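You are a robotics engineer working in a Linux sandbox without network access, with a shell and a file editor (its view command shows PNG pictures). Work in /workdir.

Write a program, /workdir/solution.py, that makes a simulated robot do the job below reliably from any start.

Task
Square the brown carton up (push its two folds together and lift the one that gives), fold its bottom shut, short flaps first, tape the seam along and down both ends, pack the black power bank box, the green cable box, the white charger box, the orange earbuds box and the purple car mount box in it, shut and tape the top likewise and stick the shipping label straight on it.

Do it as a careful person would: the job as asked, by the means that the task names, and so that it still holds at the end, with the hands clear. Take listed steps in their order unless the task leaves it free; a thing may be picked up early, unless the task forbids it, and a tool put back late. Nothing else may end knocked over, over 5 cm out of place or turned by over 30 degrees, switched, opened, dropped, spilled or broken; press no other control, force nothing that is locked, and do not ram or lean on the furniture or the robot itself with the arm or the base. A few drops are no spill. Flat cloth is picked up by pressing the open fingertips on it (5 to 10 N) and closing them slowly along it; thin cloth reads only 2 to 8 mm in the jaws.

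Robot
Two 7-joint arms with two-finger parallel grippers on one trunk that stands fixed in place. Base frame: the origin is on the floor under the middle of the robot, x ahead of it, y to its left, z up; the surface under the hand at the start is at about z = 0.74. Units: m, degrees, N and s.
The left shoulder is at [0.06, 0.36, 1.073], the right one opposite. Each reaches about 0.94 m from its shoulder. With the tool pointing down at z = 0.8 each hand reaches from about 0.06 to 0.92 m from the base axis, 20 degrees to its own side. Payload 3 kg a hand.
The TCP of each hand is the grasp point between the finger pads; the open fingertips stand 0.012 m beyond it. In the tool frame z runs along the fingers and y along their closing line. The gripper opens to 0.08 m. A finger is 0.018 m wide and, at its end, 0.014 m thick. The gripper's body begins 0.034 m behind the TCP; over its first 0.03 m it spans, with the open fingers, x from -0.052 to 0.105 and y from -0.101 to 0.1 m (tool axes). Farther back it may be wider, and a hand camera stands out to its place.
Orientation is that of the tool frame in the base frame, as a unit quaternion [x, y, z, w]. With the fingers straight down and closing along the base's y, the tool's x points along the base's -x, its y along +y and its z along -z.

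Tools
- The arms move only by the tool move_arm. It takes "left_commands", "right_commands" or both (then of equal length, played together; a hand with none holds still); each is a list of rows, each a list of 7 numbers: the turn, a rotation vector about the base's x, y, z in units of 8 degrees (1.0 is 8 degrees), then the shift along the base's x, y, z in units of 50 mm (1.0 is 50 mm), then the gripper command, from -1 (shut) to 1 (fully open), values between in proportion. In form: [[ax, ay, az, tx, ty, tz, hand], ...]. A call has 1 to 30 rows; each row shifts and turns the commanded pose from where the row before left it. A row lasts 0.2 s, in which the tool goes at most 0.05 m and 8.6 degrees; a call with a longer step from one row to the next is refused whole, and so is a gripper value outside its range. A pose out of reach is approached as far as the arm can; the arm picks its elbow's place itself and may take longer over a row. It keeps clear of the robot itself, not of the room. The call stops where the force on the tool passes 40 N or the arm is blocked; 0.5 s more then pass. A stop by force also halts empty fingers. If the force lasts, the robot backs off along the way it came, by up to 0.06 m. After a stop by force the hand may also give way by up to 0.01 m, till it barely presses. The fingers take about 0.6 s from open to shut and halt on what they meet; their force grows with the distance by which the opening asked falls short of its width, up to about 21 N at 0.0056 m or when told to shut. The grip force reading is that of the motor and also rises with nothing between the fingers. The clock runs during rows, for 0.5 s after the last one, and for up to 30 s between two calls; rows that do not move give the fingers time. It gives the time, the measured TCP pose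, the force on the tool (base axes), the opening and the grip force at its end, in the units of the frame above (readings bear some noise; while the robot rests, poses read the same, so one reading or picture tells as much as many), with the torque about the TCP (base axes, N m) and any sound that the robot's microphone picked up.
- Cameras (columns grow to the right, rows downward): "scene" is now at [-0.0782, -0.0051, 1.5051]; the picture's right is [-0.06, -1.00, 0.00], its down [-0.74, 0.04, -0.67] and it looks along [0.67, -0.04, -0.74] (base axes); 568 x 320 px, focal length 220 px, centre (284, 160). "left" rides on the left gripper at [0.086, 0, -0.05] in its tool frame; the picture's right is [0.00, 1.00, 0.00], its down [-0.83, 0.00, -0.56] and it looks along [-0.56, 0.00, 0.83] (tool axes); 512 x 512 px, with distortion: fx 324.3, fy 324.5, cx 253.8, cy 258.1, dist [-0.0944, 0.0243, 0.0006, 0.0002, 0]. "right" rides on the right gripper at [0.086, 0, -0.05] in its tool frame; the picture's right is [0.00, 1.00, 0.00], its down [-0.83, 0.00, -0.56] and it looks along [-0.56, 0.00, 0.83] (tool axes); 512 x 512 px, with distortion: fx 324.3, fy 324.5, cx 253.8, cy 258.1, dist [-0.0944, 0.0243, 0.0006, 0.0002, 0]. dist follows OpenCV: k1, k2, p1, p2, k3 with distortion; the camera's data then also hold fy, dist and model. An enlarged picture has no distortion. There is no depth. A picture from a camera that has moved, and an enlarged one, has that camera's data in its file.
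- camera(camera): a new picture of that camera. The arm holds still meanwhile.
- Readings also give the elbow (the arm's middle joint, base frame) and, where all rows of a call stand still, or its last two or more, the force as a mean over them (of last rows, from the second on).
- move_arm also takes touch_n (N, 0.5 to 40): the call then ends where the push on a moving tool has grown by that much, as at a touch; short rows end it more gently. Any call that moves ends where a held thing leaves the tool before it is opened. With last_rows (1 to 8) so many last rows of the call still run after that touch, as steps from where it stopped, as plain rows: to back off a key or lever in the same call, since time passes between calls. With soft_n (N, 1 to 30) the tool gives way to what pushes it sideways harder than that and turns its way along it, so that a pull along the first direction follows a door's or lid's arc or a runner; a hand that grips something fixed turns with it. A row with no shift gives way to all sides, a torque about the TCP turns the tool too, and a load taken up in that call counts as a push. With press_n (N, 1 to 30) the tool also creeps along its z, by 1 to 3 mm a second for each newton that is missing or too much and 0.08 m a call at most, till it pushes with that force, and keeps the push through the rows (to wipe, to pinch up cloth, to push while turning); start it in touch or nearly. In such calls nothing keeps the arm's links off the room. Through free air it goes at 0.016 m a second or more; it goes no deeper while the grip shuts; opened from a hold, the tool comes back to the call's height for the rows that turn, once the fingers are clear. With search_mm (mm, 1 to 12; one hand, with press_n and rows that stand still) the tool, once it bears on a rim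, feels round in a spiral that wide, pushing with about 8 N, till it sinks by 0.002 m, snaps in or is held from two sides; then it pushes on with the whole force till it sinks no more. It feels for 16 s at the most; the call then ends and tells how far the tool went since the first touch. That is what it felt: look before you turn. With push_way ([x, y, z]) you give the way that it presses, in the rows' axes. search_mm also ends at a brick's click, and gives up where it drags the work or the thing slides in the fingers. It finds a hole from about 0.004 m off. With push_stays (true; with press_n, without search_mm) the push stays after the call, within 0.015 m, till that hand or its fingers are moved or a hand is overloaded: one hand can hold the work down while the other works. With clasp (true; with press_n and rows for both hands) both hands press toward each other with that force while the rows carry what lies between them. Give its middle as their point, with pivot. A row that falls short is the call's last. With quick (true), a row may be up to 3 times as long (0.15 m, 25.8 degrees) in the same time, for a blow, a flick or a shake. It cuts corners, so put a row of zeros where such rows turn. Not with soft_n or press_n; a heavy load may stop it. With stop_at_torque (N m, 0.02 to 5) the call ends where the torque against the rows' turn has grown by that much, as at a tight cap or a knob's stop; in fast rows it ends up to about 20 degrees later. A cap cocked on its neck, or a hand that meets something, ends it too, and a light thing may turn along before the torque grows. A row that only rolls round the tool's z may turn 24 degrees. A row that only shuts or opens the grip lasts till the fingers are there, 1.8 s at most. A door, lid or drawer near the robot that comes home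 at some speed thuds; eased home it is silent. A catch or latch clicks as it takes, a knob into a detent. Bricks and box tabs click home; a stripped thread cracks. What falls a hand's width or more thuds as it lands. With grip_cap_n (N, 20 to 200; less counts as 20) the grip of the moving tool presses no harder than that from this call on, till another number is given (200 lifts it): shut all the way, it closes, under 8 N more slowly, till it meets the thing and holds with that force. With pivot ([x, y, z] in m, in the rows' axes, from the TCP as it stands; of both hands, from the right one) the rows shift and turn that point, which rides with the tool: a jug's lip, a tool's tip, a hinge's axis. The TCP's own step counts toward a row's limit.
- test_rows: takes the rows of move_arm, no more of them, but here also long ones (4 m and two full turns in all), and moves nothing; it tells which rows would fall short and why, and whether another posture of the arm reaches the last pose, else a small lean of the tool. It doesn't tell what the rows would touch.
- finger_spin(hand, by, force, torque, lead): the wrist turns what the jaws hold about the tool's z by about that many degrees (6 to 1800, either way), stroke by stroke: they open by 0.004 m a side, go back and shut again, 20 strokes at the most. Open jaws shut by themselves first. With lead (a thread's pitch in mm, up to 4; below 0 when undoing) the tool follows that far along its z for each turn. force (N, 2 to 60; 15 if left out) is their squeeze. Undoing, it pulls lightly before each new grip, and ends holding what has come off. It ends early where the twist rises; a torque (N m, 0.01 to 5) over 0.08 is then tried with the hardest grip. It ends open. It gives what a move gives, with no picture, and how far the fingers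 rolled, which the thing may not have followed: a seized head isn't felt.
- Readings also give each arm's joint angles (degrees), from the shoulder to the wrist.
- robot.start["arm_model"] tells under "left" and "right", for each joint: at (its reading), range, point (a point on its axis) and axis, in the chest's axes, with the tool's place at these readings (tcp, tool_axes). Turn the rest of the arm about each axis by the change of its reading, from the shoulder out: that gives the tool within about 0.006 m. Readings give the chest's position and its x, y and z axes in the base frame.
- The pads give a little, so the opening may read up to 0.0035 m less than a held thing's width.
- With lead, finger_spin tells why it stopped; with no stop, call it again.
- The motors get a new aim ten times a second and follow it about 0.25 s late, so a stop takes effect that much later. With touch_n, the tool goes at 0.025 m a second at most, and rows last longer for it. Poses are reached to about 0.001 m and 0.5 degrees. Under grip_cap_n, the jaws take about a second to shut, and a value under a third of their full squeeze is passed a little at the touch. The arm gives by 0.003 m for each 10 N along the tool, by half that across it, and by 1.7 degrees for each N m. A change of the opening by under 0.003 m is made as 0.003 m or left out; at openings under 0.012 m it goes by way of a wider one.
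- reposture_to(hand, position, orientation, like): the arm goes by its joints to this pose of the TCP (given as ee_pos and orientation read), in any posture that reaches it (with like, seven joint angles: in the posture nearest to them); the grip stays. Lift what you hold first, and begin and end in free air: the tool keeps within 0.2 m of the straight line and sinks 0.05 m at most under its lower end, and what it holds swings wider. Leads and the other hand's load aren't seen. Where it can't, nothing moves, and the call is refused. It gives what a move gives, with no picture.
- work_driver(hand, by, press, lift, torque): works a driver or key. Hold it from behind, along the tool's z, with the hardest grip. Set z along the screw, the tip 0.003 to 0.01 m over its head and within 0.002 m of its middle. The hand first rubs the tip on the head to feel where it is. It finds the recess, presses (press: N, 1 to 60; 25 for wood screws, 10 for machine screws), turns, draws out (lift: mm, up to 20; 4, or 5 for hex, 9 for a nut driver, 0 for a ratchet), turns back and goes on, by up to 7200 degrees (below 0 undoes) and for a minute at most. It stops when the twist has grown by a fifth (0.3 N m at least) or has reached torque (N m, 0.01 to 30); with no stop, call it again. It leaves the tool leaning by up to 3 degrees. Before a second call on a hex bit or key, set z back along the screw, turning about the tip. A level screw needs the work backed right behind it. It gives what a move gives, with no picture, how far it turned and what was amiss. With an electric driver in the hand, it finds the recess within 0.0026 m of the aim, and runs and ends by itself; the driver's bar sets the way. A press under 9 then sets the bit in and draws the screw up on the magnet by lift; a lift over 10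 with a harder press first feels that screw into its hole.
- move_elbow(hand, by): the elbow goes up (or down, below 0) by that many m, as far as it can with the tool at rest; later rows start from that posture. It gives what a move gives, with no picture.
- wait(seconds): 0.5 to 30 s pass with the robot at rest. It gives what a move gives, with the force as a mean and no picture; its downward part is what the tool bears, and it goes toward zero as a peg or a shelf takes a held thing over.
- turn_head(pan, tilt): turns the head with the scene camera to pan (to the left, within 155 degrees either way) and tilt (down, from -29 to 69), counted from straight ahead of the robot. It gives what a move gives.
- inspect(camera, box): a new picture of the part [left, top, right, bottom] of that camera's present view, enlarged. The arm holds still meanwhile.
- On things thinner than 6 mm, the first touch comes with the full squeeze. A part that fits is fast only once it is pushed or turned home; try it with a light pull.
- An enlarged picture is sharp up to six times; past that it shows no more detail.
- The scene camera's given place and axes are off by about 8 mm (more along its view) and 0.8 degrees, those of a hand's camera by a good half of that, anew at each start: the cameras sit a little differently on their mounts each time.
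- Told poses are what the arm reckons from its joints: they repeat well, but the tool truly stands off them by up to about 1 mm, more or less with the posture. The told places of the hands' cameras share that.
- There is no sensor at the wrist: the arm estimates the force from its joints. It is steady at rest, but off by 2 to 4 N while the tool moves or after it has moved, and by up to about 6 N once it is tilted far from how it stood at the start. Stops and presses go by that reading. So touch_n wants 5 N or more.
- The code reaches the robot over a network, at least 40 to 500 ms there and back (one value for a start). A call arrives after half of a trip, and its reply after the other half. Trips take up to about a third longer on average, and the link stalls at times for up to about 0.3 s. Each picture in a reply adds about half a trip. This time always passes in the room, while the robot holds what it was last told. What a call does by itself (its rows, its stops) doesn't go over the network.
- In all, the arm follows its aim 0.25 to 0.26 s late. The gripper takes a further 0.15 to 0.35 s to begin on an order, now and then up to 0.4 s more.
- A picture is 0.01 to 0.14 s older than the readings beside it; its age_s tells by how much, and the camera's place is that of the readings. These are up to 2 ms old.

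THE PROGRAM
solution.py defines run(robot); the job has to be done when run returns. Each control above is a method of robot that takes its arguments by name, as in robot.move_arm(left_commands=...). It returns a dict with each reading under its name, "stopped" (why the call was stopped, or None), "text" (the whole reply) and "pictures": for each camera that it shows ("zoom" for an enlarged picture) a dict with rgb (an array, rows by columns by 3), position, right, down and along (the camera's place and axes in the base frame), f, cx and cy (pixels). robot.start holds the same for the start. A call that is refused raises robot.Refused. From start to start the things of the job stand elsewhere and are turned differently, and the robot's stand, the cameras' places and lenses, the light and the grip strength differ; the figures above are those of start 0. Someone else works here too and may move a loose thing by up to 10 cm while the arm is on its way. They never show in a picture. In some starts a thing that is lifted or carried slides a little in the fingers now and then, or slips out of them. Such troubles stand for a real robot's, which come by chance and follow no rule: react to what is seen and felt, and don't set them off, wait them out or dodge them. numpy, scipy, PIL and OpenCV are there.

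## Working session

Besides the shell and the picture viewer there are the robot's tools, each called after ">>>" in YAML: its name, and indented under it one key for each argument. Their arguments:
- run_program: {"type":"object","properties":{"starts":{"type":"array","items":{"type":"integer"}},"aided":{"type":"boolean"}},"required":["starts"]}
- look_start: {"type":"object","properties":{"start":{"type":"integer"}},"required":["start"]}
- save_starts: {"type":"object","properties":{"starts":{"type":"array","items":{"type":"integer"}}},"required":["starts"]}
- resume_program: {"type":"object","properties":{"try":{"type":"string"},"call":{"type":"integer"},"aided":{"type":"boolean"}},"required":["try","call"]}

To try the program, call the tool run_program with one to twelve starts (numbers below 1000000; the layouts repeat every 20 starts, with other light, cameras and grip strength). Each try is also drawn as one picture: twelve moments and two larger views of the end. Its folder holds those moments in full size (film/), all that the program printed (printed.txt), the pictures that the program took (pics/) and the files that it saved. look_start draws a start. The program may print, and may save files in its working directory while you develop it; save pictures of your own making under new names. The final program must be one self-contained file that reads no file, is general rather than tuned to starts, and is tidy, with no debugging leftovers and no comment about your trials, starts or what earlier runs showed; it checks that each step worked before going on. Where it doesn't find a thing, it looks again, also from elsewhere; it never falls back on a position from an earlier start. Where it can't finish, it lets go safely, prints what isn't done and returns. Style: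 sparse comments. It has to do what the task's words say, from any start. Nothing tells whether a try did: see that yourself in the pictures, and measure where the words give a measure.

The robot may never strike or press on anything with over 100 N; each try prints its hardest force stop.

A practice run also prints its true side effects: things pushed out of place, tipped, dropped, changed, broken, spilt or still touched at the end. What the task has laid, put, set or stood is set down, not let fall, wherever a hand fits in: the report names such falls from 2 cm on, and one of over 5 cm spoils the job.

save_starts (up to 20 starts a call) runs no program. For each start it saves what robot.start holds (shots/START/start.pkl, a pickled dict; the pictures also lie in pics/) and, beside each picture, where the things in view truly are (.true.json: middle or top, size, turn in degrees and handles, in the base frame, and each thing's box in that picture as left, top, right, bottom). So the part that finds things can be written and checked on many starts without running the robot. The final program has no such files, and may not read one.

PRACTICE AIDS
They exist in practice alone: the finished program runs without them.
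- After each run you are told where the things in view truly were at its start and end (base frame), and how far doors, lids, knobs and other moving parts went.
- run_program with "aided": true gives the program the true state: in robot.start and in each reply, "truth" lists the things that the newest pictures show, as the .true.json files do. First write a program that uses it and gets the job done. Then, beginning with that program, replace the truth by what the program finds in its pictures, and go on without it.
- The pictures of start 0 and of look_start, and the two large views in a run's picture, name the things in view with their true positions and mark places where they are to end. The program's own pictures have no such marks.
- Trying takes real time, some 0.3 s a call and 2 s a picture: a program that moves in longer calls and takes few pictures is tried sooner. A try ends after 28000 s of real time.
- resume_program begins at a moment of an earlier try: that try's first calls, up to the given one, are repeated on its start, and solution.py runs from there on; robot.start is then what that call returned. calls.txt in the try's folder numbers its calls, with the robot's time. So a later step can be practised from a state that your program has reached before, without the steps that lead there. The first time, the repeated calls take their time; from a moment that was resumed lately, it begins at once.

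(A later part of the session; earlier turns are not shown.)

```bash
cd /workdir; sed -n 1,330p dev/p3_job.py
```

```text
from p2_vision import *

SKEW = -10  # the carton's turn while it is folded, packed and taped at its far end
PITCH = 27  # the lean of the hand that packs
# for each box: the hand's roll when it lets go, the height of what it is laid on, and how far under its top it is held
STOWAGE = dict(black=(22, 0, 0.003), green=(-18, 0.012, 0), white=(0, -0.003, 0.003), orange=(22, 0.028, 0.003), purple=(0, 0.03, 0.003))


def persist(step, recover, tries=3):
    for trial in range(tries):
        try:
            if trial:
                recover()
            return step()
        except Stuck as why:
            if trial == tries - 1:
                raise
            print(f'Trying again: {why}')


class Job(Eyes):
    def __init__(self, robot):
        super().__init__(robot)
        self.taken, self.home, self.mark = {}, None, np.zeros(6)

    def local(self, T, d):
        return shifted(T, self.K[:3, :3] @ d)

    def squeeze(self, across):
        return (self.load('left') - self.load('right')) @ across / 2

    def station(self, z):
        """Where the carton is worked on: clear of the leaflet, and with its far end in reach."""
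        return flat(min(self.edge + 0.12, 0.58) - 0.015 * (z < TABLE + 0.12), self.lane, z, SKEW)

    def step_back(self, *expected):
        self.withdraw(*HANDS)
        self.see_carton(*expected)

    def seize(self, h, thing, hold, opening, over):
        """Hovers over a thing, makes sure of its place and shuts the hand on it."""
        tried = pose()
        for trial in range(7):
            grasp = hold(thing.place)
            self.go(**{h: shifted(grasp, 0.078 * Z)}, over=over, grip={h: opening})
            if close(hold(self.find(thing, h)), grasp, 0.03, 15) and close(self.cmd[h], grasp, 0.1, 15):
                grasp = hold(thing.place)
                self.one(h, shifted(grasp, 0.05 * Z), speed=0.1, rest=1)
                if self.feel(h, grasp, 9 + 2 * trial) < 0.007 and (close(grasp, tried, 0.004, 3) or self.is_still_there(thing, h)):
                    self.move(grip={h: 0}, rest=4, grip_cap_n=200)
                    if self.holds(h, thing.size[0]):
                        return grasp
                    self.grip(**{h: opening}, rest=2)
                self.one(h, shifted(grasp, 0.078 * Z), speed=0.1)
                tried = grasp
        raise Stuck(f'the hand does not get round the {thing.name}')

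    def put_back(self, h):
        """Sets what a hand holds down where it was taken."""
        spot = self.taken.pop(h)
        self.feel(h, raised(self.cmd[h], 1.0), 20)
        self.go(**{h: shifted(spot, 0.04 * Z)}, over=1.0)
        self.feel(h, spot, 9)
        self.grip(**{h: self.gap(h) + 0.02}, rest=2)

    def let_go(self):
        for h in list(self.taken):
            with suppress(Stuck):
                self.put_back(h)
        for step in (self.return_gun, partial(self.park, 'right'), partial(self.withdraw, 'left')):
            with suppress(Stuck):
                step()

    # ---- squaring up

    def centre_blank(self):
        def press(s, C, z):
            return C @ pose([0, -0.075 + s * 0.12, z + 0.0235 - 0.0015 * s], aim(-Z, s * Y))

        goal = flat(self.edge + 0.13, self.bound - 0.148, TABLE, 0)
        self.go(*[press(s, self.blank.place, 0.1) for s in SIDES], over=0.95, grip=dict(left=0.04, right=0.04))
        for trial in range(5):
            C = self.see(self.blank, *HANDS, half=0.22)
            if close(C, goal, 0.005 + 0.002 * trial, 2):
                return
            self.pairs(press, (C, 0.1), (C, 0.012), speed=0.15, free=True)
            self.pairs(press, (C, -0.003), speed=0.04, rest=2)
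            self.pairs(press, *[(between(C, goal, t), -0.003) for t in (0.25, 0.5, 0.75, 1)], speed=0.06, rest=1)
            self.pairs(press, (goal, 0.1), free=True)
            self.blank.place = goal
        raise Stuck('the flat carton does not slide to a free place')

    def open_blank(self):
        self.centre_blank()
        C, tight = self.blank.place, -0.001

        def folds(s, opened, rolled, slid=0, out=0, up=0):
            """A finger's side on one of the two folds, while the tube opens and rolls over its right fold."""
            if s > 0:
                p = [0, 0.218 * cosd(rolled), 0.218 * sind(rolled) + 0.004]
                tilt, deep = max(0, opened - rolled - 37), 0.0095
            else:
                p = [0, -0.149 * cosd(opened - rolled), 0.149 * sind(opened - rolled) + 0.003]
                tilt = np.interp(opened, [10, 30], [-6, 0]) + max(0, rolled - 35)
                deep = np.interp(opened, [14, 45], [0.0115, 0.006])
            p = np.add(p, [-0.01, -0.108 + 0.127 * slid + s * (out + tight * (opened < 65)), up])
            return C @ pose(p, turn(X, -s * tilt) @ aim(-Z, s * Y)) @ pose([0.009, 0, -deep])

        self.pairs(folds, (0, 0, 0, 0.01, 0.07), (0, 0, 0, 0.01, 0.012), speed=0.15, free=True)
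        self.pairs(folds, (0, 0, 0, 0.01), (0, 0), speed=0.03, rest=2)
        while (lack := 8.5 - self.squeeze(C[:3, 1])) > 1.2 and tight > -0.006:
            tight -= min(lack / 2700, 0.002)
            self.pairs(folds, (0, 0), speed=0.03, rest=2)
        self.pairs(folds, (8, 8), (14, 11), (22, 13), speed=0.04, rest=2)
        if self.squeeze(C[:3, 1]) < 5:
            raise Stuck('the fingers slid off the folds')
        self.pairs(folds, (30, 15), (38, 17), (45, 19), (53, 22), (60, 24), (70, 27), (80, 30), (90, 34), (98, 38, 0.1),
                   (106, 43, 0.2), (114, 48, 0.3), (122, 53, 0.4), (130, 57, 0.5), (134, 60, 0.5), speed=0.065, rest=20)
        self.pairs(folds, (125, 63, 0.6), (115, 67, 0.7), (105, 71, 0.85), (96, 74, 1), (88, 76, 1), speed=0.07, rest=1)
        self.move(shifted(self.cmd['left'], 0.05 * Y), shifted(self.cmd['right'], -0.03 * Y), speed=0.04)
        self.move(shifted(self.cmd['left'], [0, 0.04, 0.02]), shifted(self.cmd['right'], [0, -0.01, 0.14]), free=True)
        return self.see_tube(C @ pose([0, -0.061, END]))

    @staticmethod
    def clasp(s, frame, grasp, out):
        """A hand whose fingertips meet a long wall."""
        x, z, roll, pitch = grasp
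        return frame @ pose([x, s * (SIDE + out), z], turn(Y, roll) @ turn(X, s * pitch) @ aim(-s * Y, Z)) @ TIP

    def tumble(self, begin, end, grasp, reach, lift):
        """Clasps the carton and turns it a quarter round its short axis, top away from the robot."""
        def way(t):
            T = between(begin, end, t)
            T[2, 3] = TABLE + reach[0] * cosd(90 * t) + reach[1] * sind(90 * t) + lift
            return T @ pose(R=turn(Y, 90 * t))

        self.pairs(self.clasp, (begin, grasp, 0.022), speed=0.1, free=True)
        self.pairs(self.clasp, (begin, grasp, 0.004), speed=0.05)
        for out in (-0.005, -0.007, -0.009):
            self.pairs(self.clasp, (begin, grasp, out), speed=0.02, rest=2)
            if self.squeeze(begin[:3, 1]) > 6:
                break
        else:
            raise Stuck('the carton is not between the hands')
        final = end @ pose(R=turn(Y, 90))
        self.pairs(self.clasp, *[(way(t), grasp, out) for t in np.linspace(0, 1, 13)], speed=0.1, rest=1)
        self.pairs(self.clasp, (final, grasp, out), speed=0.03, rest=2)
        self.pairs(self.clasp, (final, grasp, 0.035), speed=0.04, free=True)

    def square_up(self):
        tube, grasp = persist(self.open_blank, partial(self.withdraw, *HANDS)), (-0.005, 0.045, -90, 0)
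        near = [self.clasp(1, tube, grasp, 0.11), self.clasp(-1, tube, grasp, 0.03)]
        self.move(*[[shifted(T, 0.05 * Z), T] for T in near], grip=dict(left=0.06, right=0.06))
        end = self.station(TABLE + 0.127)
        self.tumble(tube, end, grasp, (END, 0.127), 0.015)
        self.K, self.flaps = end @ pose(0.05 * Z), [0, 0, 0, 0]
        self.see_carton()

    # ---- folding

    def fold_shorts(self):
        def hand(s, x, z):
            lean = about(np.array([-s * (x - 0.047), 0, z]), Y, -7 if s > 0 else 2)
            return self.K @ lean @ pose([-s * x, 0, z], aim(-Z, s * Y)) @ TIP

        self.go(*[hand(s, 0.142, 0.103) for s in SIDES], over=self.K[2, 3] + 0.143, grip=dict(left=0, right=0))
        self.pairs(hand, (0.142, 0.06), (0.131, 0.06), speed=0.1)
        for gap in (0.03, 0.055, 0.08):
            self.grip(left=gap, right=gap)
        self.pairs(hand, (0.121, 0.044), (0.116, 0.029), (0.116, 0.009), (0.12, 0.001), (0.127, -0.004), (0.127, -0.018),
                   speed=0.06, rest=12)
        self.pairs(hand, (0.127, 0.1))
        self.move(*[self.local(self.cmd[h], [0, s * 0.17, 0.02]) for h, s in zip(HANDS, SIDES)], free=True)
        self.see_carton(*self.flaps[:2], 64, 64)
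        if min(self.flaps[2:]) < 45:
            raise Stuck('a short flap stays up')

    def fold_longs(self):
        """Ends with the left hand holding both long flaps down."""
        def tips(z):
            return self.K @ pose([0, 0.04, z], aim(-Z, Y)) @ TIP

        def right(a, lift=0, r=0.0725):
            off = np.interp(a, [35, 50, 60, 70, 80, 90], [0, 0.002, 0.0036, 0.006, 0.007, 0.003])
            tilt = np.interp(a, [0, 35, 50, 60, 70, 80, 90], [12, 34, 38, 42, 45, 48, 50])
            p = [0.085, r * sind(a) - off * cosd(a) - HINGE, r * cosd(a) + off * sind(a) + lift]
            return self.K @ pose(p, aim([0, sind(tilt), -cosd(tilt)], -Y)) @ TIP

        def left(a, lift=0):
            r = np.interp(a, [50, 90], [0.0725, 0.077])
            return self.K @ pose([-0.07, HINGE - r * sind(a), r * cosd(a) + lift], DOWN) @ TIP

        rest = self.flaps[1] - 1
        self.go(self.local(tips(0.12), 0.13 * Y), self.local(right(rest, 0.05), -0.1 * Y), grip=dict(left=0.08, right=0))
        if rest < 30:
            # the short flaps have to be held level while the first long one passes over their edges
            self.move(tips(0.1), right(rest, 0.03), free=True)
            self.move([tips(0.04), tips(-0.007)], speed=0.08, rest=2)
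            self.move(right=[right(a) for a in np.linspace(rest, 35, 9)], speed=0.04, rest=1)
            self.move([tips(0.01), self.local(tips(0.1), [-0.04, 0.003, 0]), self.local(tips(0.1), [-0.06, 0.12, 0.01])])
        else:
            self.move(right=right(rest, 0.03), free=True)
        self.move(right=[right(a) for a in np.linspace(max(rest, 40), 90, 11)] + [right(90, r=0.066)], speed=0.05, rest=1)
        self.go(self.local(left(self.flaps[0], 0.035), 0.1 * Y), grip=dict(left=0))
        self.move(left(self.flaps[0], 0.035), free=True)
        self.see_carton(self.flaps[0], 90, 90, 90)
        rest = self.flaps[0]
        self.move([left(rest, 0.015)] + [left(a) for a in np.linspace(rest, 84, 13)] + [left(90, 0.002)], speed=0.045, rest=1)
        self.grip(left=0.02, rest=2)
        self.cmd['left'] = self.tcp('left')
        self.bear('left', left(90, 0.001), -Z, 10)
        self.move(right=[self.local(self.cmd['right'], d) for d in ([0, -0.02, 0.03], [0, -0.15, 0.09])], speed=0.15, free=True)
        self.see_carton(90, 90)
        if min(self.flaps[:2]) < 75:
            raise Stuck('a long flap stays up')

    def shut_longs(self):
        persist(self.fold_longs, partial(self.step_back, 55, 55))

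    def shut_bottom(self):
        persist(self.fold_shorts, self.step_back)
        self.shut_longs()

    def shut_top(self):
        persist(self.fold_shorts, self.step_back)
        persist(self.unsplay, self.step_back)
        self.shut_longs()

    # ---- taping

    def rolling(self, x, z, lean, twist=0, frame=None, droop=None):
        """The TCP for a roller at x, z, a handle that leans toward +x, and a gun that has twisted so far in the jaws."""
        R = np.column_stack([-Z, X, -Y]) @ turn(Z, -lean)
        G = (self.K if frame is None else frame) @ pose([x, 0, z], R) @ pose(-ROLLER)
        return G @ about(self.held, Z, -twist) @ self.in_hand(droop)

    def carry(self, goal):
        """Brings the gun to a pose, low over the table."""
        gun = pieces_of([solid for sag in (0, 20) for solid in gun_model(inv(self.in_hand(self.droop + sag)))])
        body = pieces_of([block(pose(), (-0.05, 0.03), (-0.103, 0.103), (-0.11, -0.034))])
        way = [shifted(T, Z * max(0, TABLE + 0.02 - at(T, gun)[..., 2].min(), TABLE + 0.095 - at(T, body)[..., 2].min()))
               for T in self.swing('right', goal, 0)[1:-1]]
        self.move(right=way, free=True, grip_cap_n=200)

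    def on_gun(self, G, roll, droop):
        return G @ pose(self.held, turn(X, roll) @ self.in_hand(droop)[:3, :3])

    def lift_gun(self):
        self.held, self.droop = np.array([-0.033, -0.0165, 0.001]), -9
        self.seize('right', self.gun, lambda G: self.on_gun(G, -10, -9), 0.055, 0.86)
        self.home = self.gun.place if self.home is None else self.home
        self.move(right=shifted(self.on_gun(self.gun.place, 0, -9), 0.08 * Z), speed=0.06, rest=1)

    def take_gun(self):
        self.park('right')
        self.lift_gun()
        spot = flat(np.clip(self.home[0, 3], 0.52, 0.6), self.home[1, 3] - 0.02, TABLE, -45)

        def stand(z, droop):
            return self.rolling(0, 0, -10, frame=spot @ pose(z * Z, turn(X, -22)), droop=droop)

        self.carry(stand(0.06, 0))
        self.see_held_gun()
        for _ in range(3):
            if self.droop < -4:
                break
            # the gun sags in the jaws: stand it on its roller and turn the hand back
            self.move(right=stand(0.032, self.droop), speed=0.1, free=True)
            self.bear('right', stand(0.018, self.droop), -Z, 8)
            pressed = self.cmd['right'] @ inv(stand(0, self.droop))
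            self.move(right=pressed @ stand(0, -8), spin=25, rest=2, grip_cap_n=22)
            self.move(right=stand(0.06, -8), speed=0.06, free=True, grip_cap_n=200)
            self.droop = -9
            self.see_held_gun()
        self.carry(self.local(self.rolling(END + 0.026, -0.04, 45), -0.14 * Y))
        self.see_held_gun()

    def return_gun(self):
        if self.home is None or not self.holds('right', 0.022):
            return self.withdraw('right')
        spot = shifted(self.on_gun(self.home, -5, 0), 0.007 * Z)
        if at(inv(self.K), self.cmd['right'][:3, 3])[1] > -0.1:
            self.feel('right', self.local(self.cmd['right'], 0.015 * turn(Y, self.mark[2]) @ Z), 25)
            self.move(right=raised(self.cmd['right'], self.K[2, 3] + 0.22), grip_cap_n=200)
            self.move(right=self.local(self.cmd['right'], [0.1 * (self.mark[0] < 0), -0.15, 0.03]))
        self.carry(shifted(spot, 0.08 * Z))
        self.move(right=shifted(spot, 0.04 * Z), speed=0.1, rest=1)
        self.feel('right', spot, 15)
        self.gun.place = self.home
        self.grip(right=0.05, rest=3)
        self.move(right=shifted(spot, 0.1 * Z), speed=0.1, free=True)

    def stow_gun(self):
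        """Sees to it that the gun lies where it was, also after it has slipped from the hand."""
        for _ in range(5):
            with suppress(Stuck):
                self.return_gun()
                if close(self.find(self.gun, 'right'), self.home, 0.02, 12):
                    return self.park('right')
                self.lift_gun()
        raise Stuck('the tape gun is not back in its place')

    def track(self, *marks, speed=0.035):
        """Leads the roller through marks: x and z on the carton, its normal there, lean, twist and clearance."""
        way = []
        for mark in marks:
            a, b = self.mark, np.r_[mark, [0] * (6 - len(mark))]
            n = int(max(abs(b - a)[2] / 15, abs(b - a)[3] / 5)) + 1
            for x, z, normal, lean, twist, clear in np.linspace(a, b, n + 1)[1:]:
                way.append(self.rolling(x + (0.01 + clear) * sind(normal), z + (0.01 + clear) * cosd(normal), lean, twist))
            self.mark = b
        self.move(right=way, speed=speed, spin=26, rest=2)
        return self.heard

    def twist(self):
        return max(0, self.gap('right') - self.slack) / 0.00031

    def tape_far_end(self):
        self.mark = np.array([END, -0.058, 90, 45, 0, 0.016])
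        start = self.rolling(END + 0.026, -0.058, 45)
        self.move(right=[self.local(start, [0, -0.12, 0.01]), start], speed=0.12, free=True, grip_cap_n=22)
        self.slack = self.gap('right')
        for twist in np.arange(2, 9):
            self.track((END, -0.058, 90, 45, twist))
            if self.twist() > 1:
                break
        for _ in range(3):
            twist += 1.5
            if self.track((END, -0.04, 90, 45, twist)).strip().endswith('rip'):
                break
```

```bash
cd /workdir; sed -n 330,800p dev/p3_job.py
```

```text
                break
            self.track((END, -0.058, 90, 45, twist + 1))
        self.track((END, TOP, 90, 40, twist + 2.5))
        self.track((END, TOP, 90, 35, twist + 2.5, 0.002), (END, TOP, 30, 25, 2, 0.012), (END - 0.007, TOP, 0, 25, 0, 0.014))
        self.settle('right')
        self.see_held_gun()
        twist = self.twist()
        self.track((END - 0.007, TOP, 0, 25, twist, 0.012), (END - 0.007, TOP, 0, 25, twist, -0.002))
        heard = self.track((END - 0.025, TOP, 0, 25, -2, -0.001)) + self.track((0.03, TOP, 0, 22, -3.5))
        self.track((0.03, TOP, 0, 22, -3.5, 0.004), (0.036, TOP, 0, 20, 0, 0.012))
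        if 'rip' not in heard:
            raise Stuck('no tape comes off the gun')

    def press_seam(self):
        hold = self.K @ pose([-0.07, 0, 0], DOWN) @ TIP
        self.go(shifted(hold, 0.014 * Z))
        self.move(grip=dict(left=0.06), rest=2, free=True)
        self.bear('left', hold, -Z, 12)

    def slide(self, goal, *hands):
        """Drags the carton by the left hand's press on it."""
        way = [between(self.K, goal, t) @ inv(self.K) for t in (0.33, 0.67, 1)]
        self.move(**{h: [T @ self.cmd[h] for T in way] for h in hands}, speed=0.06, rest=2)
        self.K = goal

    def side_press(self, z):
        return self.K @ pose([0, 0.06, z + 0.005], aim([0, -sind(25), -cosd(25)], Y)) @ TIP

    def make_room(self):
        """Slides the half-taped carton away from the trunk and moves the left hand off the seam."""
        self.press_seam()
        self.slide(flat(min(0.62, self.edge + 0.275), min(0.07, self.bound - 0.12), self.K[2, 3], 0), *HANDS)
        self.move([shifted(self.cmd['left'], 0.04 * Z), self.local(self.cmd['left'], [0, 0.13, 0.04])])
        self.go(self.local(self.side_press(0.04), [-0.03, 0.07, 0]), grip=dict(left=0.07))
        self.see_carton()
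        self.move(self.side_press(0.015), speed=0.12, free=True)
        self.bear('left', self.side_press(0), -Z, 14)
        self.settle('right')
        self.see_held_gun()

    def tape_near_end(self):
        self.track((0.05, TOP, 0, 22, 0, 0.012), (0.05, TOP, 0, 22, -2.5))
        self.track((-0.095, TOP, 0, 25, -4))
        self.track((-END, TOP, 0, 22, -4.3), (-END, TOP, -45, 8, -5.3), (-END, TOP, -90, -8, -6.3))
        heard = self.track((-END, -0.005, -90, -22, -7), (-END, -0.012, -90, -38, -7.7))
        heard += self.track((-END, -0.022, -90, -60, -8.7), (-END, -0.032, -90, -66, -9.7))
        if 'rip' not in heard:
            # the tape has lost the wall at the corner: roll it on again
            self.track((-END, -0.032, -90, -76, -11), (-END, -0.012, -90, -76, -11.5))
            self.track((-END, -0.032, -90, -72, -12))
        self.track((-END, -0.06, -90, -62, -12))
        for lean in (-52, -47, -43, -39, -35):
            if 'snap' in self.track((-END, -0.06, -90, lean, -12)):
                break
        self.move(right=[self.rolling(-0.15, -0.055, -40, -6), self.rolling(-0.15, 0.04, -35, -6)], speed=0.1, free=True, grip_cap_n=200)
        self.mark[2] = 0

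    def seal(self):
        """Tapes the seam that the left hand holds shut; does it over if the tape does not show all along."""
        for _ in range(3):
            if not close(self.K, self.station(self.K[2, 3]), 0.03, 8):
                self.slide(self.station(self.K[2, 3]), 'left')
                self.see_carton()
            self.home = None
            persist(self.take_gun, self.return_gun, 6)
            try:
                self.tape_far_end()
                self.make_room()
                self.tape_near_end()
            except Stuck as why:
                print(f'Taping was cut short: {why}')
            self.stow_gun()
            self.withdraw('left')
            along, ends = self.see_tape()
            if all(along + ends):
                return
            if sum(along) > 2:
                self.press_seam()
            else:
                self.shut_longs()
        raise Stuck('the tape does not lie all along the seam')

    # ---- packing

    def flip(self):
        begin, grasp = self.K @ pose(-0.05 * Z), (-0.06, 0.008, -20, 0)
        self.go(*[self.clasp(s, begin, grasp, 0.05) for s in SIDES], over=1.0, grip=dict(left=0.06, right=0.06))
        middle, end = flat(self.edge + 0.2, self.lane, TABLE + END, 0), self.station(TABLE + 0.0525)
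        self.tumble(begin, middle, grasp, (0.127, END), 0.012)
        self.pairs(self.clasp, *[(middle, (-0.06 * t, 0.06 - 0.01 * t, 70 - 160 * t, 8 * t), 0.035) for t in np.linspace(0, 1, 5)])
        self.tumble(middle, end, (-0.06, 0.05, -90, 8), (END, 0.0525), 0.012)
        self.move(*[self.local(self.cmd[h], [0, s * 0.03, 0.15]) for h, s in zip(HANDS, SIDES)], free=True)
        self.K, self.flaps = end @ pose(0.0505 * Z), [0, 0, 0, 0]
        self.see_carton()
        persist(self.splay, partial(self.step_back, -20, -20))

    def splay(self):
        def hand(s, a, lift=0):
            r, tilt = 0.062, np.interp(a, [-18, 0, 40], [17, 10, 0])
            p = [0, s * (0.068 + r * sind(a) - 0.002 * cosd(a)), r * cosd(a) + 0.002 * sind(a) + lift]
            return self.K @ pose(p, turn(X, -s * tilt) @ aim(-Z, s * Y)) @ TIP

        self.go(*[hand(s, -18, 0.045) for s in SIDES], over=0.98, grip=dict(left=0.06, right=0.06))
        self.pairs(hand, (-18,), speed=0.1)
        self.pairs(hand, *[(a,) for a in range(-10, 71, 10)], speed=0.05, rest=5)
        self.pairs(hand, (35, 0.01), (30, 0.07), speed=0.1)
        self.park(*HANDS)
        self.see_carton(-34, -34)
        if max(self.flaps[:2]) > -22:
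            raise Stuck('a long flap stays in the way')

    def in_carton(self, roll, z):
        return self.K @ pose([0.064 * sind(roll), 0.018, z - 0.095], turn(Y, -roll) @ turn(X, PITCH) @ aim(-Z, Y))

    def fetch(self, box):
        far = 1 if box.place[0, 3] > 0.6 else -1

        def hold(B):
            B = B @ flat(0, 0, -STOWAGE[box.colour][2], 180 * (B[0, 0] < 0))
            ways = [B @ pose(R=turn(Y, -s * PITCH) @ aim(-Z, s * X)) for s in (far, -far)]
            return next(filter(self.arms['left'].reaches, ways), ways[0])

        self.go(raised(hold(box.place), 0.985), over=0.985, grip=dict(left=0.08))
        self.taken['left'] = grasp = self.seize('left', box, hold, 0.08, 0)
        self.move(shifted(grasp, 0.03 * Z), speed=0.08)
        self.go(self.local(self.in_carton(0, 0.25), 0.2 * Y), over=0.985)
        self.straighten('left', 25)

    def stow(self, box):
        (width, _, height), (roll, level, deep), known = box.size, STOWAGE[box.colour], (self.K, self.flaps)
        self.move(self.in_carton(0, 0.23), free=True)
        with suppress(Stuck):
            self.see_carton(hands=['left'])
        if close(known[0], self.K, 0.007, 3):
            self.K, self.flaps = known  # the box in the hand makes this look the rougher one
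        if not self.holds('left', width):
            raise Stuck(f'the {box.name} has left the hand')
        z = level + (height - deep) * cosd(roll) + width / 2 * abs(sind(roll))
        self.move([self.in_carton(0, 0.23), self.in_carton(0, z + 0.045)], speed=0.12)
        self.move([self.in_carton(roll * k, z + 0.045 - 0.025 * k) for k in (0.33, 0.67, 1)], speed=0.05, spin=25, rest=1)
        if self.feel('left', self.in_carton(roll, z), 7) > 0.016:
            raise Stuck(f'something is in the way of the {box.name}')
        self.grip(left=0.08 if roll else width + 0.012, rest=1)
        self.taken.clear()
        if roll:
            # the hand's body keeps it from the end walls, so opening jaws push the box there
            top, low = level + height, level + 0.03 if level > 0.02 else 0.027
            self.move([self.in_carton(roll * k, top + 0.033) for k in (1, 0.5, 0)], speed=0.06, spin=25)
            self.grip(left=0)
            back = -np.sign(roll) * 10
            self.move([self.in_carton(back, top + 0.025), self.in_carton(back, low), self.in_carton(0, low)], speed=0.05)
            for gap in (0.022, 0.044, 0.066):
                self.grip(left=gap)
        self.move(self.in_carton(0, 0.23), grip=dict(left=0.05) if roll else None, speed=0.15, free=True)

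    def pack(self, box):
        for _ in range(5):
            try:
                if not self.holds('left', box.size[0]):
                    self.fetch(box)
                self.stow(box)
            except Stuck as why:
                print(f'Packing was cut short: {why}')
                self.feel('left', raised(self.cmd['left'], 0.985), 30)
                if self.holds('left', box.size[0]):
                    self.go(self.local(self.in_carton(0, 0.25), 0.2 * Y))
                    self.see_carton()
                    continue
                self.taken.clear()
                self.go(self.in_carton(0, 0.23), over=0.985, grip=dict(left=0.05))
            if self.sees_inside(box, self.see_carton(hands=['left'])):
                return
        raise Stuck(f'the {box.name} is not in the carton')

    def unsplay(self):
        def hand(s, y, z):
            return self.K @ pose([0, s * y, z], aim(-Z, s * Y)) @ TIP

        self.go(*[hand(s, 0.15, 0.1) for s in SIDES], over=0.98, grip=dict(left=0.06, right=0.06))
        self.pairs(hand, (0.15, 0.048), (0.135, 0.048), speed=0.1)
        self.pairs(hand, (0.088, 0.05), (0.079, 0.05), speed=0.04, rest=5)
        self.pairs(hand, (0.12, 0.05), (0.13, 0.12), speed=0.1, free=True)
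        self.see_carton(-7, -7)

    # ---- labelling

    @staticmethod
    def pinch(frame, y, z, pitch):
        return frame @ pose([-0.05, y, z], aim([0, cosd(pitch), -sind(pitch)], -X))

    def take_label(self):
        self.move(right=pose([0.45, -0.5, 1.1], DOWN), grip=dict(right=0.04))
        L = self.see(self.label, 'right', half=0.12)
        self.repose('right', self.pinch(L, -0.08, 0.12, 35), [-40, 20, 0, 120, 35, 90, -70])
        self.move(right=self.pinch(L, -0.08, 0.001, 35), free=True)
        L = self.see(self.label, 'right', half=0.12)
        self.move(right=[self.pinch(L, -0.08, 0.001, 35), self.pinch(L, -0.031, 0.001, 35), self.pinch(L, -0.031, 0.011, 31)],
                  speed=0.04, rest=1)
        self.move(grip=dict(right=0), rest=3, grip_cap_n=22)
        self.taken['right'] = self.cmd['right']
        self.move(right=self.pinch(L, -0.031, 0.06, 25), speed=0.04)
        self.move(right=self.pinch(L, -0.031, 0.14, 6), speed=0.1, rest=1)

    def stick_label(self):
        S = self.K @ pose([0, -0.036, TOP])

        def thumb(x, z):
            return S @ pose([x, 0, z], DOWN) @ TIP

        def offer():
            self.take_label()
            self.move(right=[self.pinch(S, -0.06, 0.11, 6), self.pinch(S, -0.031, 0.05, 6)], free=True)
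            self.go(thumb(0.04, 0.11), over=0.98, grip=dict(left=0.04))
            return S @ inv(self.see_held_label(S))

        F = persist(offer, self.let_go)
        self.move(right=[self.pinch(F, -0.031, 0.05, 6), self.pinch(F, -0.031, 0.025, 6)], speed=0.03, rest=1)
        self.move(thumb(0.04, 0.012), speed=0.1)
        self.bear('left', thumb(0.04, 0), -Z, 8)
        down = at(inv(S), self.cmd['left'][:3, 3])[2] - 0.012
        self.taken.clear()
        self.move(right=self.pinch(F, -0.031, 0.031, 6), grip=dict(right=0.012), speed=0.01, rest=2)
        self.move(right=self.pinch(F, -0.065, 0.031, 6), speed=0.03, rest=1)
        self.move(right=self.pinch(F, -0.17, 0.1, 10))
        for gap, spots in ((0.04, (0.046, 0.023, 0, -0.023, -0.046)), (0.012, (-0.046, -0.015, 0.015, 0.046))):
            self.move(shifted(self.cmd['left'], 0.012 * Z), speed=0.06)
            self.grip(left=gap)
            for x in spots:
                self.move([thumb(x, 0.01), thumb(x, down)], speed=0.05, rest=2)
                self.move(thumb(x, 0.01), speed=0.06)
        self.move(thumb(0.03, 0.16), grip=dict(left=0.08), free=True)
        self.see_stuck_label(S)
        self.park(*HANDS)

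    def steps(self):
        return [('finding the things', self.survey), ('squaring the carton up', self.square_up),
                ('folding its bottom shut', self.shut_bottom), ('taping its bottom', self.seal), ('turning it upright', self.flip),
                *[(f'packing the {box.name}', partial(self.pack, box)) for box in self.boxes],
                ('folding its top shut', self.shut_top), ('taping its top', self.seal), ('sticking the label on', self.stick_label)]


def run(robot):
    job = Job(robot)
    steps = job.steps()
    while steps:
        try:
            steps[0][1]()
        except (Stuck, ValueError, cv2.error) as why:
            job.let_go()
            print(f'Stopped: {why}. Not done: {", ".join(what for what, _ in steps)}.')
            return
        steps.pop(0)
    print('The carton is packed, taped and labelled.')
```

```bash
cd /workdir; sed -n 1,330p dev/p2_vision.py
```

```text
from p1_core import *

TABLE = 0.74
END, SIDE, HINGE, TOP = 0.1138, 0.0787, 0.077, 0.0025
ROLLER = np.array([0.1415, -0.0505, 0])
BOXES = {'black power bank box': (0.056, 0.1, 0.028), 'green cable box': (0.042, 0.1, 0.024),
         'white charger box': (0.052, 0.07, 0.034), 'orange earbuds box': (0.052, 0.052, 0.03),
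         'purple car mount box': (0.05, 0.062, 0.034)}
CAMERAS = (*HANDS, 'scene')
# log green, log red over green, log blue over green; and their spreads
COLOURS = {'black': ((4.2, 0.02, 0), (0.6, 0.1, 0.1)), 'green': ((4.9, -0.6, -0.36), (0.7, 0.3, 0.2)),
           'white': ((5.5, 0.02, -0.02), (0.25, 0.07, 0.07)), 'orange': ((4.9, 0.52, -0.95), (0.7, 0.18, 0.3)),
           'purple': ((4.6, 0.38, 0.3), (0.7, 0.2, 0.16)), 'red': ((4.4, 0.8, -0.06), (0.7, 0.25, 0.12)),
           'brown': ((4.9, 0.23, -0.3), (0.4, 0.08, 0.09)), 'blue': ((5.1, -0.08, 0.06), (0.4, 0.06, 0.06))}


class View:
    """A picture with its camera's place; fix is the shift and turn by which the camera sits off its mount."""

    def __init__(self, camera, picture, fix=np.zeros(6), screens=()):
        self.camera, self.rgb, self.screens = camera, picture['rgb'], list(screens)
        self.size = np.array(self.rgb.shape[1::-1])
        self.f = np.array([picture['f'], picture.get('fy') or picture['f']])
        self.centre = np.array([picture['cx'], picture['cy']]) - 0.5
        self.dist = np.zeros(5) if picture.get('dist') is None else np.array(picture['dist'], float)
        self.told = pose(picture['position'], np.column_stack([picture[k] for k in ('right', 'down', 'along')]))
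        self.log = cv2.GaussianBlur(np.log(self.rgb.astype(np.float32) + 12), (0, 0), 0.7)
        self.mend(fix)

    def mend(self, fix):
        self.pose = self.told @ pose(fix[:3], Rotation.from_rotvec(fix[3:]).as_matrix())
        self.origin = self.pose[:3, 3]

    def pixels(self, points):
        """Where points show; those far out of the picture get a place outside it."""
        x, y, z = np.moveaxis((points - self.origin) @ self.pose[:3, :3], -1, 0)
        x, y = np.clip([x, y] / np.maximum(z, 1e-4), -1.7, 1.7)
        (k1, k2, p1, p2, _), r = self.dist, x * x + y * y
        s = 1 + r * (k1 + r * k2)
        return np.stack([x * s + 2 * p1 * x * y + p2 * (r + 2 * x * x), y * s + 2 * p2 * x * y + p1 * (r + 2 * y * y)], -1) * self.f + self.centre

    def rays(self, pixels):
        xy = cv2.undistortPoints(((pixels - self.centre) / self.f)[:, None], np.eye(3), self.dist)[:, 0]
        return unit(np.c_[xy, np.ones(len(xy))])

    def shows(self, pixels, margin=2):
        return ((pixels > margin) & (pixels < self.size - 1 - margin)).all(-1)

    def sample(self, pixels):
        """Log colours at pixels (rows, columns, 2); not a number outside the picture."""
        return cv2.remap(self.log, pixels.astype(np.float32), None, cv2.INTER_LINEAR, borderValue=(np.nan,) * 3)


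def calibrate(views):
    """How each camera sits off its mount: rays to features that two views share have to meet."""
    def features(view):
        found, looks = sift.detectAndCompute(cv2.cvtColor(view.rgb, cv2.COLOR_RGB2GRAY), None)
        if len(found) < 8:
            return np.zeros((2, 3)), np.zeros((2, 128))
        return view.rays(np.array([k.pt for k in found])), np.sqrt(looks / looks.sum(1, keepdims=True))

    def meet(a, ra, b, rb):
        n, d = np.cross(ra, rb), b - a
        s = np.sum(n * n, 1) + 1e-12
        ta, tb = (np.sum(np.cross(d, r) * n, 1) / s for r in (rb, ra))
        return np.sum(d * n, 1) / np.sqrt(s) / (np.hypot(ta, tb) + 1e-9), ta, tb

    def placed(poses, index, rays):
        return poses[index, :3, 3], np.einsum('nij,nj->ni', poses[index, :3, :3], rays)

    def misses(x):
        for view in views:
            view.mend(x.reshape(3, 6)[CAMERAS.index(view.camera)])
        poses = np.array([view.pose for view in views])
        return meet(*placed(poses, first, ra), *placed(poses, second, rb))[0]

    sift, pairs = cv2.SIFT_create(1200, contrastThreshold=0.015, enable_precise_upscale=True), []
    seen = [features(view) for view in views]
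    for i, j in combinations(range(len(views)), 2):
        A, B, alike = views[i].told, views[j].told, seen[i][1] @ seen[j][1].T
        best, top = alike.argmax(1), np.partition(alike, -2)[:, -2:]
        ok = (alike.argmax(0)[best] == np.arange(len(best))) & (1 - top[:, 1] < 0.7 * (1 - top[:, 0]))
        ra, rb = seen[i][0][ok], seen[j][0][best[ok]]
        miss, ta, tb = meet(A[:3, 3], ra @ A[:3, :3].T, B[:3, 3], rb @ B[:3, :3].T)
        ok = (abs(miss) < 0.03) & (np.minimum(ta, tb) > 0.17) & (ta < 2)
        if apart(A, B)[0] > 0.04 and ok.sum() >= 6:
            pairs += [(i, j, a, b, min(1, 5 / np.sqrt(ok.sum()))) for a, b in zip(ra[ok], rb[ok])]
    if len(pairs) < 200:
        raise Stuck('the cameras share too little to be calibrated')
    first, second, ra, rb, weight = map(np.array, zip(*pairs))
    x, spread = np.zeros(18), np.repeat([0.003, 0.005, 0.003, 0.005, 0.006, 0.009], 3)
    for scale in (0.01, 0.004, 0.002, 0.0015):
        def costs(x):
            e = misses(x) / scale
            return np.r_[weight * np.sign(e) * np.sqrt(np.log1p(e * e)), x / spread]
        x = least_squares(costs, x, x_scale=spread, max_nfev=8).x
    misses(x)
    return dict(zip(CAMERAS, x.reshape(3, 6)))


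# ---- models: lists of prisms, each a pose and a shape (half sizes; a round one has no width)

def block(T, x, y, z):
    low, high = np.array([x, y, z], float).T
    return T @ pose((low + high) / 2), tuple((high - low) / 2)


def disc(T, x, y, radius, z):
    return T @ pose([x, y, np.mean(z)]), (radius, 0, np.ptp(z) / 2)


@lru_cache(maxsize=500)
def outline(shape):
    """A prism's edges in short pieces, and the normals and offsets of its faces."""
    a, b, h = shape
    if b:
        corners = np.array([[a, b], [-a, b], [-a, -b], [a, -b]])
    else:
        corners = a * np.column_stack([f(np.linspace(0, 360, 16 if a > 0.02 else 8, endpoint=False)) for f in (cosd, sind)])
    after = np.roll(corners, -1, 0)
    lines = [((*p, z), (*q, z)) for p, q in zip(corners, after) for z in {h, -h}]
    lines += [((*p, -h), (*p, h)) for p in corners if b]
    pieces = []
    for p, q in np.array(lines):
        if norm(q - p) > 0.007:
            marks = np.linspace(p, q, int(norm(q - p) / 0.025) + 2)
            pieces += zip(marks, marks[1:])
    normals = np.cross(unit(np.c_[after - corners, np.zeros(len(corners))]), Z)
    return np.array(pieces), np.vstack([normals, Z, -Z]), np.r_[np.sum(normals[:, :2] * corners, 1), h, h]


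def pieces_of(solids):
    return np.concatenate([at(T, outline(shape)[0]) for T, shape in solids])


def hidden(origin, points, solids):
    covered, reach = np.zeros(len(points), bool), norm(points - origin, axis=1)
    for T, shape in solids:
        _, normals, offsets = outline(shape)
        normals = normals @ T[:3, :3].T
        rate = unit(origin - points) @ normals.T
        t = (offsets - (points - T[:3, 3]) @ normals.T) / np.where(rate == 0, 1e-9, rate)
        enter, leave = np.where(rate < 0, t, 0).max(1), np.where(rate < 0, np.inf, t).min(1)
        covered |= np.minimum(leave, reach) - np.maximum(enter, 0) > 0.001
    return covered


def panel(T, length, inset, upper, lower):
    """A wall of the carton with its flaps; T is at its upper rim, with x outward."""
    thick, wide = (-0.0018, 0.0018), (0.0025 - length / 2, length / 2 - 0.0025)
    return [block(T, thick, (-length / 2, length / 2), (inset - 0.101, -inset)),
            block(T @ pose(-inset * Z, turn(Y, -upper)), thick, wide, (0, 0.0755)),
            block(T @ pose((inset - 0.101) * Z, turn(Y, lower)), thick, wide, (-0.0755, 0))]


def carton_model(K, shear, flaps, lower):
    """The flaps are the left, right, near and far one; lower is the fold of those underneath."""
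    across = 0.0767 * np.array([-sind(shear), cosd(shear), 0])
    walls = ((across, 90, 0.2215, 0), (-across, -90, 0.2215, 0),
             (-0.1115 * X, 180 + shear, 0.151, 0.004), (0.1115 * X, shear, 0.151, 0.004))
    return [solid for (p, yaw, length, inset), flap in zip(walls, flaps)
            for solid in panel(K @ flat(*p, yaw), length, inset, flap, lower)]


def blank_model(C):
    walls = ((0, 0.0018, 0.2215, 0), (-0.186, 0.0042, 0.149, 0.004), (-0.149, 0.0108, 0.2215, 0), (0.036, 0.008, 0.149, 0.004))
    return [solid for y, z, length, inset in walls for solid in panel(C @ pose([0.0505, y, z], turn(Y, 90)), length, inset, 0, 0)]


def gun_model(G):
    return [block(G, (-0.1525, -0.0235), (-0.027, -0.006), (-0.015, 0.015)), disc(G, 0.036, 0.0095, 0.0535, (-0.023, 0.025)),
            disc(G, 0.036, 0.0095, 0.037, (0.025, 0.0255)), disc(G, *ROLLER[:2], 0.012, (-0.025, 0.026))]


def slab(T, size):
    """A block whose top has its middle at T."""
    return block(T, (-size[1] / 2, size[1] / 2), (-size[0] / 2, size[0] / 2), (-size[2], 0))


def box_model(B, size):
    """A box, and the patterned band at the near end of its top."""
    return [slab(B, size), slab(B @ pose(-0.43 * size[1] * X), (size[0], 0.14 * size[1], 0))]


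def label_model(L, bend):
    """The outline of a label that hangs from its near end."""
    def across(T):
        return block(T, (0, 1e-5), (-0.038, 0.038), (0, 0))

    T = L @ pose(-0.057 * X)
    lines = [across(T)]
    for share in (0, 0.2, 0.41, 0.2, 0.13, 0.06):
        T = T @ pose(R=turn(Y, bend * share))
        lines += [block(T, (0, 0.019), (y, y + 1e-5), (0, 0)) for y in (-0.038, 0.038)]
        T = T @ pose(0.019 * X)
    return lines + [across(T)]


def moved(T, p):
    return T @ flat(p[0], p[1], 0, p[2])


# ---- fitting

def edges_near(views, model, p, spans, reach):
    """For each piece of edge in sight: the picture's contrast across it, and the pixels it shifts with each parameter."""
    solids = model(p)
    ends = pieces_of(solids)
    middles = np.array([ends.mean(1)] + [pieces_of(model(p + 0.01 * step)).mean(1) for step in np.diag(spans)])
    found = []
    for view in views:
        pixels = view.pixels(ends)
        along = pixels[:, 1] - pixels[:, 0]
        ok = view.shows(pixels).all(1) & (norm(along, axis=1) > 3.5)
        ok[ok] = ~hidden(view.origin, middles[0, ok], solids + view.screens)
        if ok.any():
            normals, shifts = unit(along[ok]) @ [[0, 1], [-1, 0]], view.pixels(middles[:, ok])
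            spots = view.pixels(np.linspace(*ends[ok].swapaxes(0, 1), 8, axis=1)[:, 1:-1])
            found.append((view, spots, normals, 100 * np.einsum('kni,ni->nk', shifts[1:] - shifts[0], normals)))
    if not found:
        return np.zeros((0, 3)), np.zeros((0, len(p)))
    slopes = np.concatenate([f[3] for f in found])
    radius = int(min(70, 5 + reach * np.percentile(norm(slopes, axis=1), 90)))
    steps, contrast = np.arange(-radius - 1, radius + 2), []
    for view, spots, normals, _ in found:
        line = spots[:, :, None] + normals[:, None, None] * steps[:, None]
        colours = view.sample(line.reshape(len(line), -1, 2)).reshape(*line.shape[:3], 3).mean(1)
        contrast.append(np.nan_to_num(norm(colours[:, 2:] - colours[:, :-2], axis=-1)))
    return np.concatenate(contrast), slopes


def fit(views, model, guess, spans, reaches=(1, 0.35, 0, 0)):
    """Moves a model's edges onto those in the views, within spans of the guess. Gives also the share that met one."""
    guess, spans = np.array(guess, float), np.array(spans, float)
    u, n, share = np.zeros(len(guess)), len(guess), 0
    for reach in reaches:
        contrast, slopes = edges_near(views, model, guess + u * spans, spans, reach)
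        if len(slopes) < 4:
            return guess, 0
        rows, t = np.arange(len(slopes)), np.arange(contrast.shape[1]) - contrast.shape[1] // 2
        before, after = np.roll(contrast, 1, 1), np.roll(contrast, -1, 1)
        peaks = contrast ** 2 / (contrast ** 2 + 0.1 ** 2) * ((contrast >= before) & (contrast > after))
        peaks[:, [0, -1]] = 0
        step = np.zeros(n)
        if reach:
            # try a grid of poses, then each joint of the model by itself
            ramp = t / (2.5 + 0.3 * reach * norm(slopes, axis=1))[:, None]
            near = np.maximum(np.maximum.accumulate(peaks + ramp, 1) - ramp, np.maximum.accumulate((peaks - ramp)[:, ::-1], 1)[:, ::-1] + ramp)
            grid = np.array(list(product(np.linspace(-1, 1, 9), repeat=min(n, 3)))) @ np.eye(n)[:3]
            for moves in [grid] + [np.outer(np.linspace(-1, 1, 17), axis) for axis in np.eye(n)[3:]] + [0.25 * grid]:
                tries = step + reach * moves
                index = np.clip(np.rint(tries @ slopes.T).astype(int) - t[0], 0, len(t) - 1)
                step = tries[np.argmax(np.maximum(near[rows, index], 0).sum(1) - 0.5 * np.sum((u + tries) ** 2, 1))]
        else:
            exact = t + 0.5 * (after - before) / np.maximum(2 * contrast - before - after, 1e-6)
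            for width in (3, 2, 1.5):
                pull = peaks * np.exp(-0.5 * ((exact - (slopes @ step)[:, None]) / width) ** 2)
                weight, goal = pull.max(1), exact[rows, pull.argmax(1)]
                step = np.linalg.solve(slopes.T * weight @ slopes + 4 * np.eye(n), slopes.T @ (weight * goal) - 4 * u)
            share = weight.mean()
        u += step
    return guess + u * spans, share


def search(views, model, guess, spans, rings=1, merit=lambda solids: 0):
    """The best fit from a grid of guesses over the first two parameters, and its score."""
    def scored(start, *reaches):
        p, share = fit(views, model, start, spans, *reaches)
        return p, share + merit(model(p))

    grid = np.array(list(product(range(-rings, rings + 1), repeat=2))) @ np.diag(spans)[:2] * 1.25
    return scored(max((scored(guess + offset) for offset in grid), key=lambda f: f[1])[0], (0.35, 0, 0))


def standing_out(views, solid):
    """How well a block's outline parts one even ground from other colours inside it."""
    (T, half), scores = solid, []
    for view in views:
        rims = []
        for margin in (0.005, -0.004):
            corners = view.pixels(at(T, np.array(list(product(SIDES, repeat=3))) * np.add(half, [margin, margin, 0])))
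            hull = cv2.convexHull(corners.astype(np.float32))[:, 0]
            spots = np.concatenate([np.linspace(p, q, int(norm(q - p) / 3) + 1) for p, q in zip(hull, np.roll(hull, 1, 0))])
            rims.append(tones(view.sample(spots[None])[0]))
        if not np.isnan(rims[0]).any() and not hidden(view.origin, T[None, :3, 3], view.screens)[0]:
            outer, inner = (np.exp(-0.5 * np.sum(((rim - np.median(rims[0], 0)) / [0.35, 0.06, 0.06]) ** 2, 1)) for rim in rims)
            scores.append(outer.mean() - inner.mean())
    return np.mean(scores) if scores else 0


class Plan:
    """A part of the table as seen from above, for things of one height: the median of all views."""
    CELL = 0.0025

    def __init__(self, views, z, xs, ys):
        self.z, self.corner, layers = z, np.array([xs[0], ys[0]]), []
        coarse = [int(np.ptp(r) / self.CELL / 4) + 1 for r in (xs, ys)]
        grid = np.dstack(np.meshgrid(*[np.arange(n) * 4 + 1.5 for n in coarse])) * self.CELL + self.corner
        points = np.dstack([grid, np.full(grid.shape[:2], z)])
        for view in views:
            pixels = view.pixels(points).astype(np.float32)
            pixels[hidden(view.origin, points.reshape(-1, 3), view.screens).reshape(grid.shape[:2])] = np.nan
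            layers.append(view.sample(np.nan_to_num(cv2.resize(pixels, None, fx=4, fy=4), nan=-9)))
        layers = np.sort(layers, 0)
        count = np.sum(~np.isnan(layers), 0)[None]
        self.log = sum(np.take_along_axis(layers, k // 2, 0)[0] for k in (count - 1, count)) / 2

    @staticmethod
    def edges(image, axis, along):
        """How plain an edge is that lies across that axis, over a stretch of along."""
        rise = np.nan_to_num(np.roll(image, 1, axis) - np.roll(image, -1, axis))[..., :3]
        rise = cv2.transform(cv2.blur(rise, np.minimum(along, 9)) ** 2, np.ones((1, 3)))
        return cv2.blur(cv2.dilate(rise / (rise + 0.1 ** 2), None), along)

    def front(self):
        """The x of the plainest edge that runs from side to side."""
        rise = norm(np.nan_to_num(self.log[:, 4:] - self.log[:, :-4]), axis=-1)
        return self.corner[0] + self.CELL * (2 + np.argmax(np.percentile(rise, 35, axis=0)))

    def find(self, size, yaws, colour, keep=3):
        """The likeliest poses of a rectangle, by its edges and its colour."""
        (w, l), whole, found = np.rint(np.array(size[:2]) / self.CELL).astype(int), np.array(self.log.shape[1::-1]), []
        image = np.dstack([self.log, np.nan_to_num(likeness(self.log, colour))])
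        for yaw in yaws:
            R = turn(Z, yaw)[:2, :2]
            box = np.ceil(abs(R.T) @ whole).astype(int)
            M = np.c_[R, whole / 2 - R @ box / 2]
            turned = cv2.warpAffine(image, M, box, flags=cv2.INTER_LINEAR | cv2.WARP_INVERSE_MAP, borderValue=(np.nan,) * 3 + (0,))
            inside, around = (cv2.boxFilter(turned[..., 3], -1, (l + k, w + k), normalize=False) for k in (0, 8))
            score = 4 * (inside / (l * w) - (around - inside) / (8 * (l + w + 8)))
```

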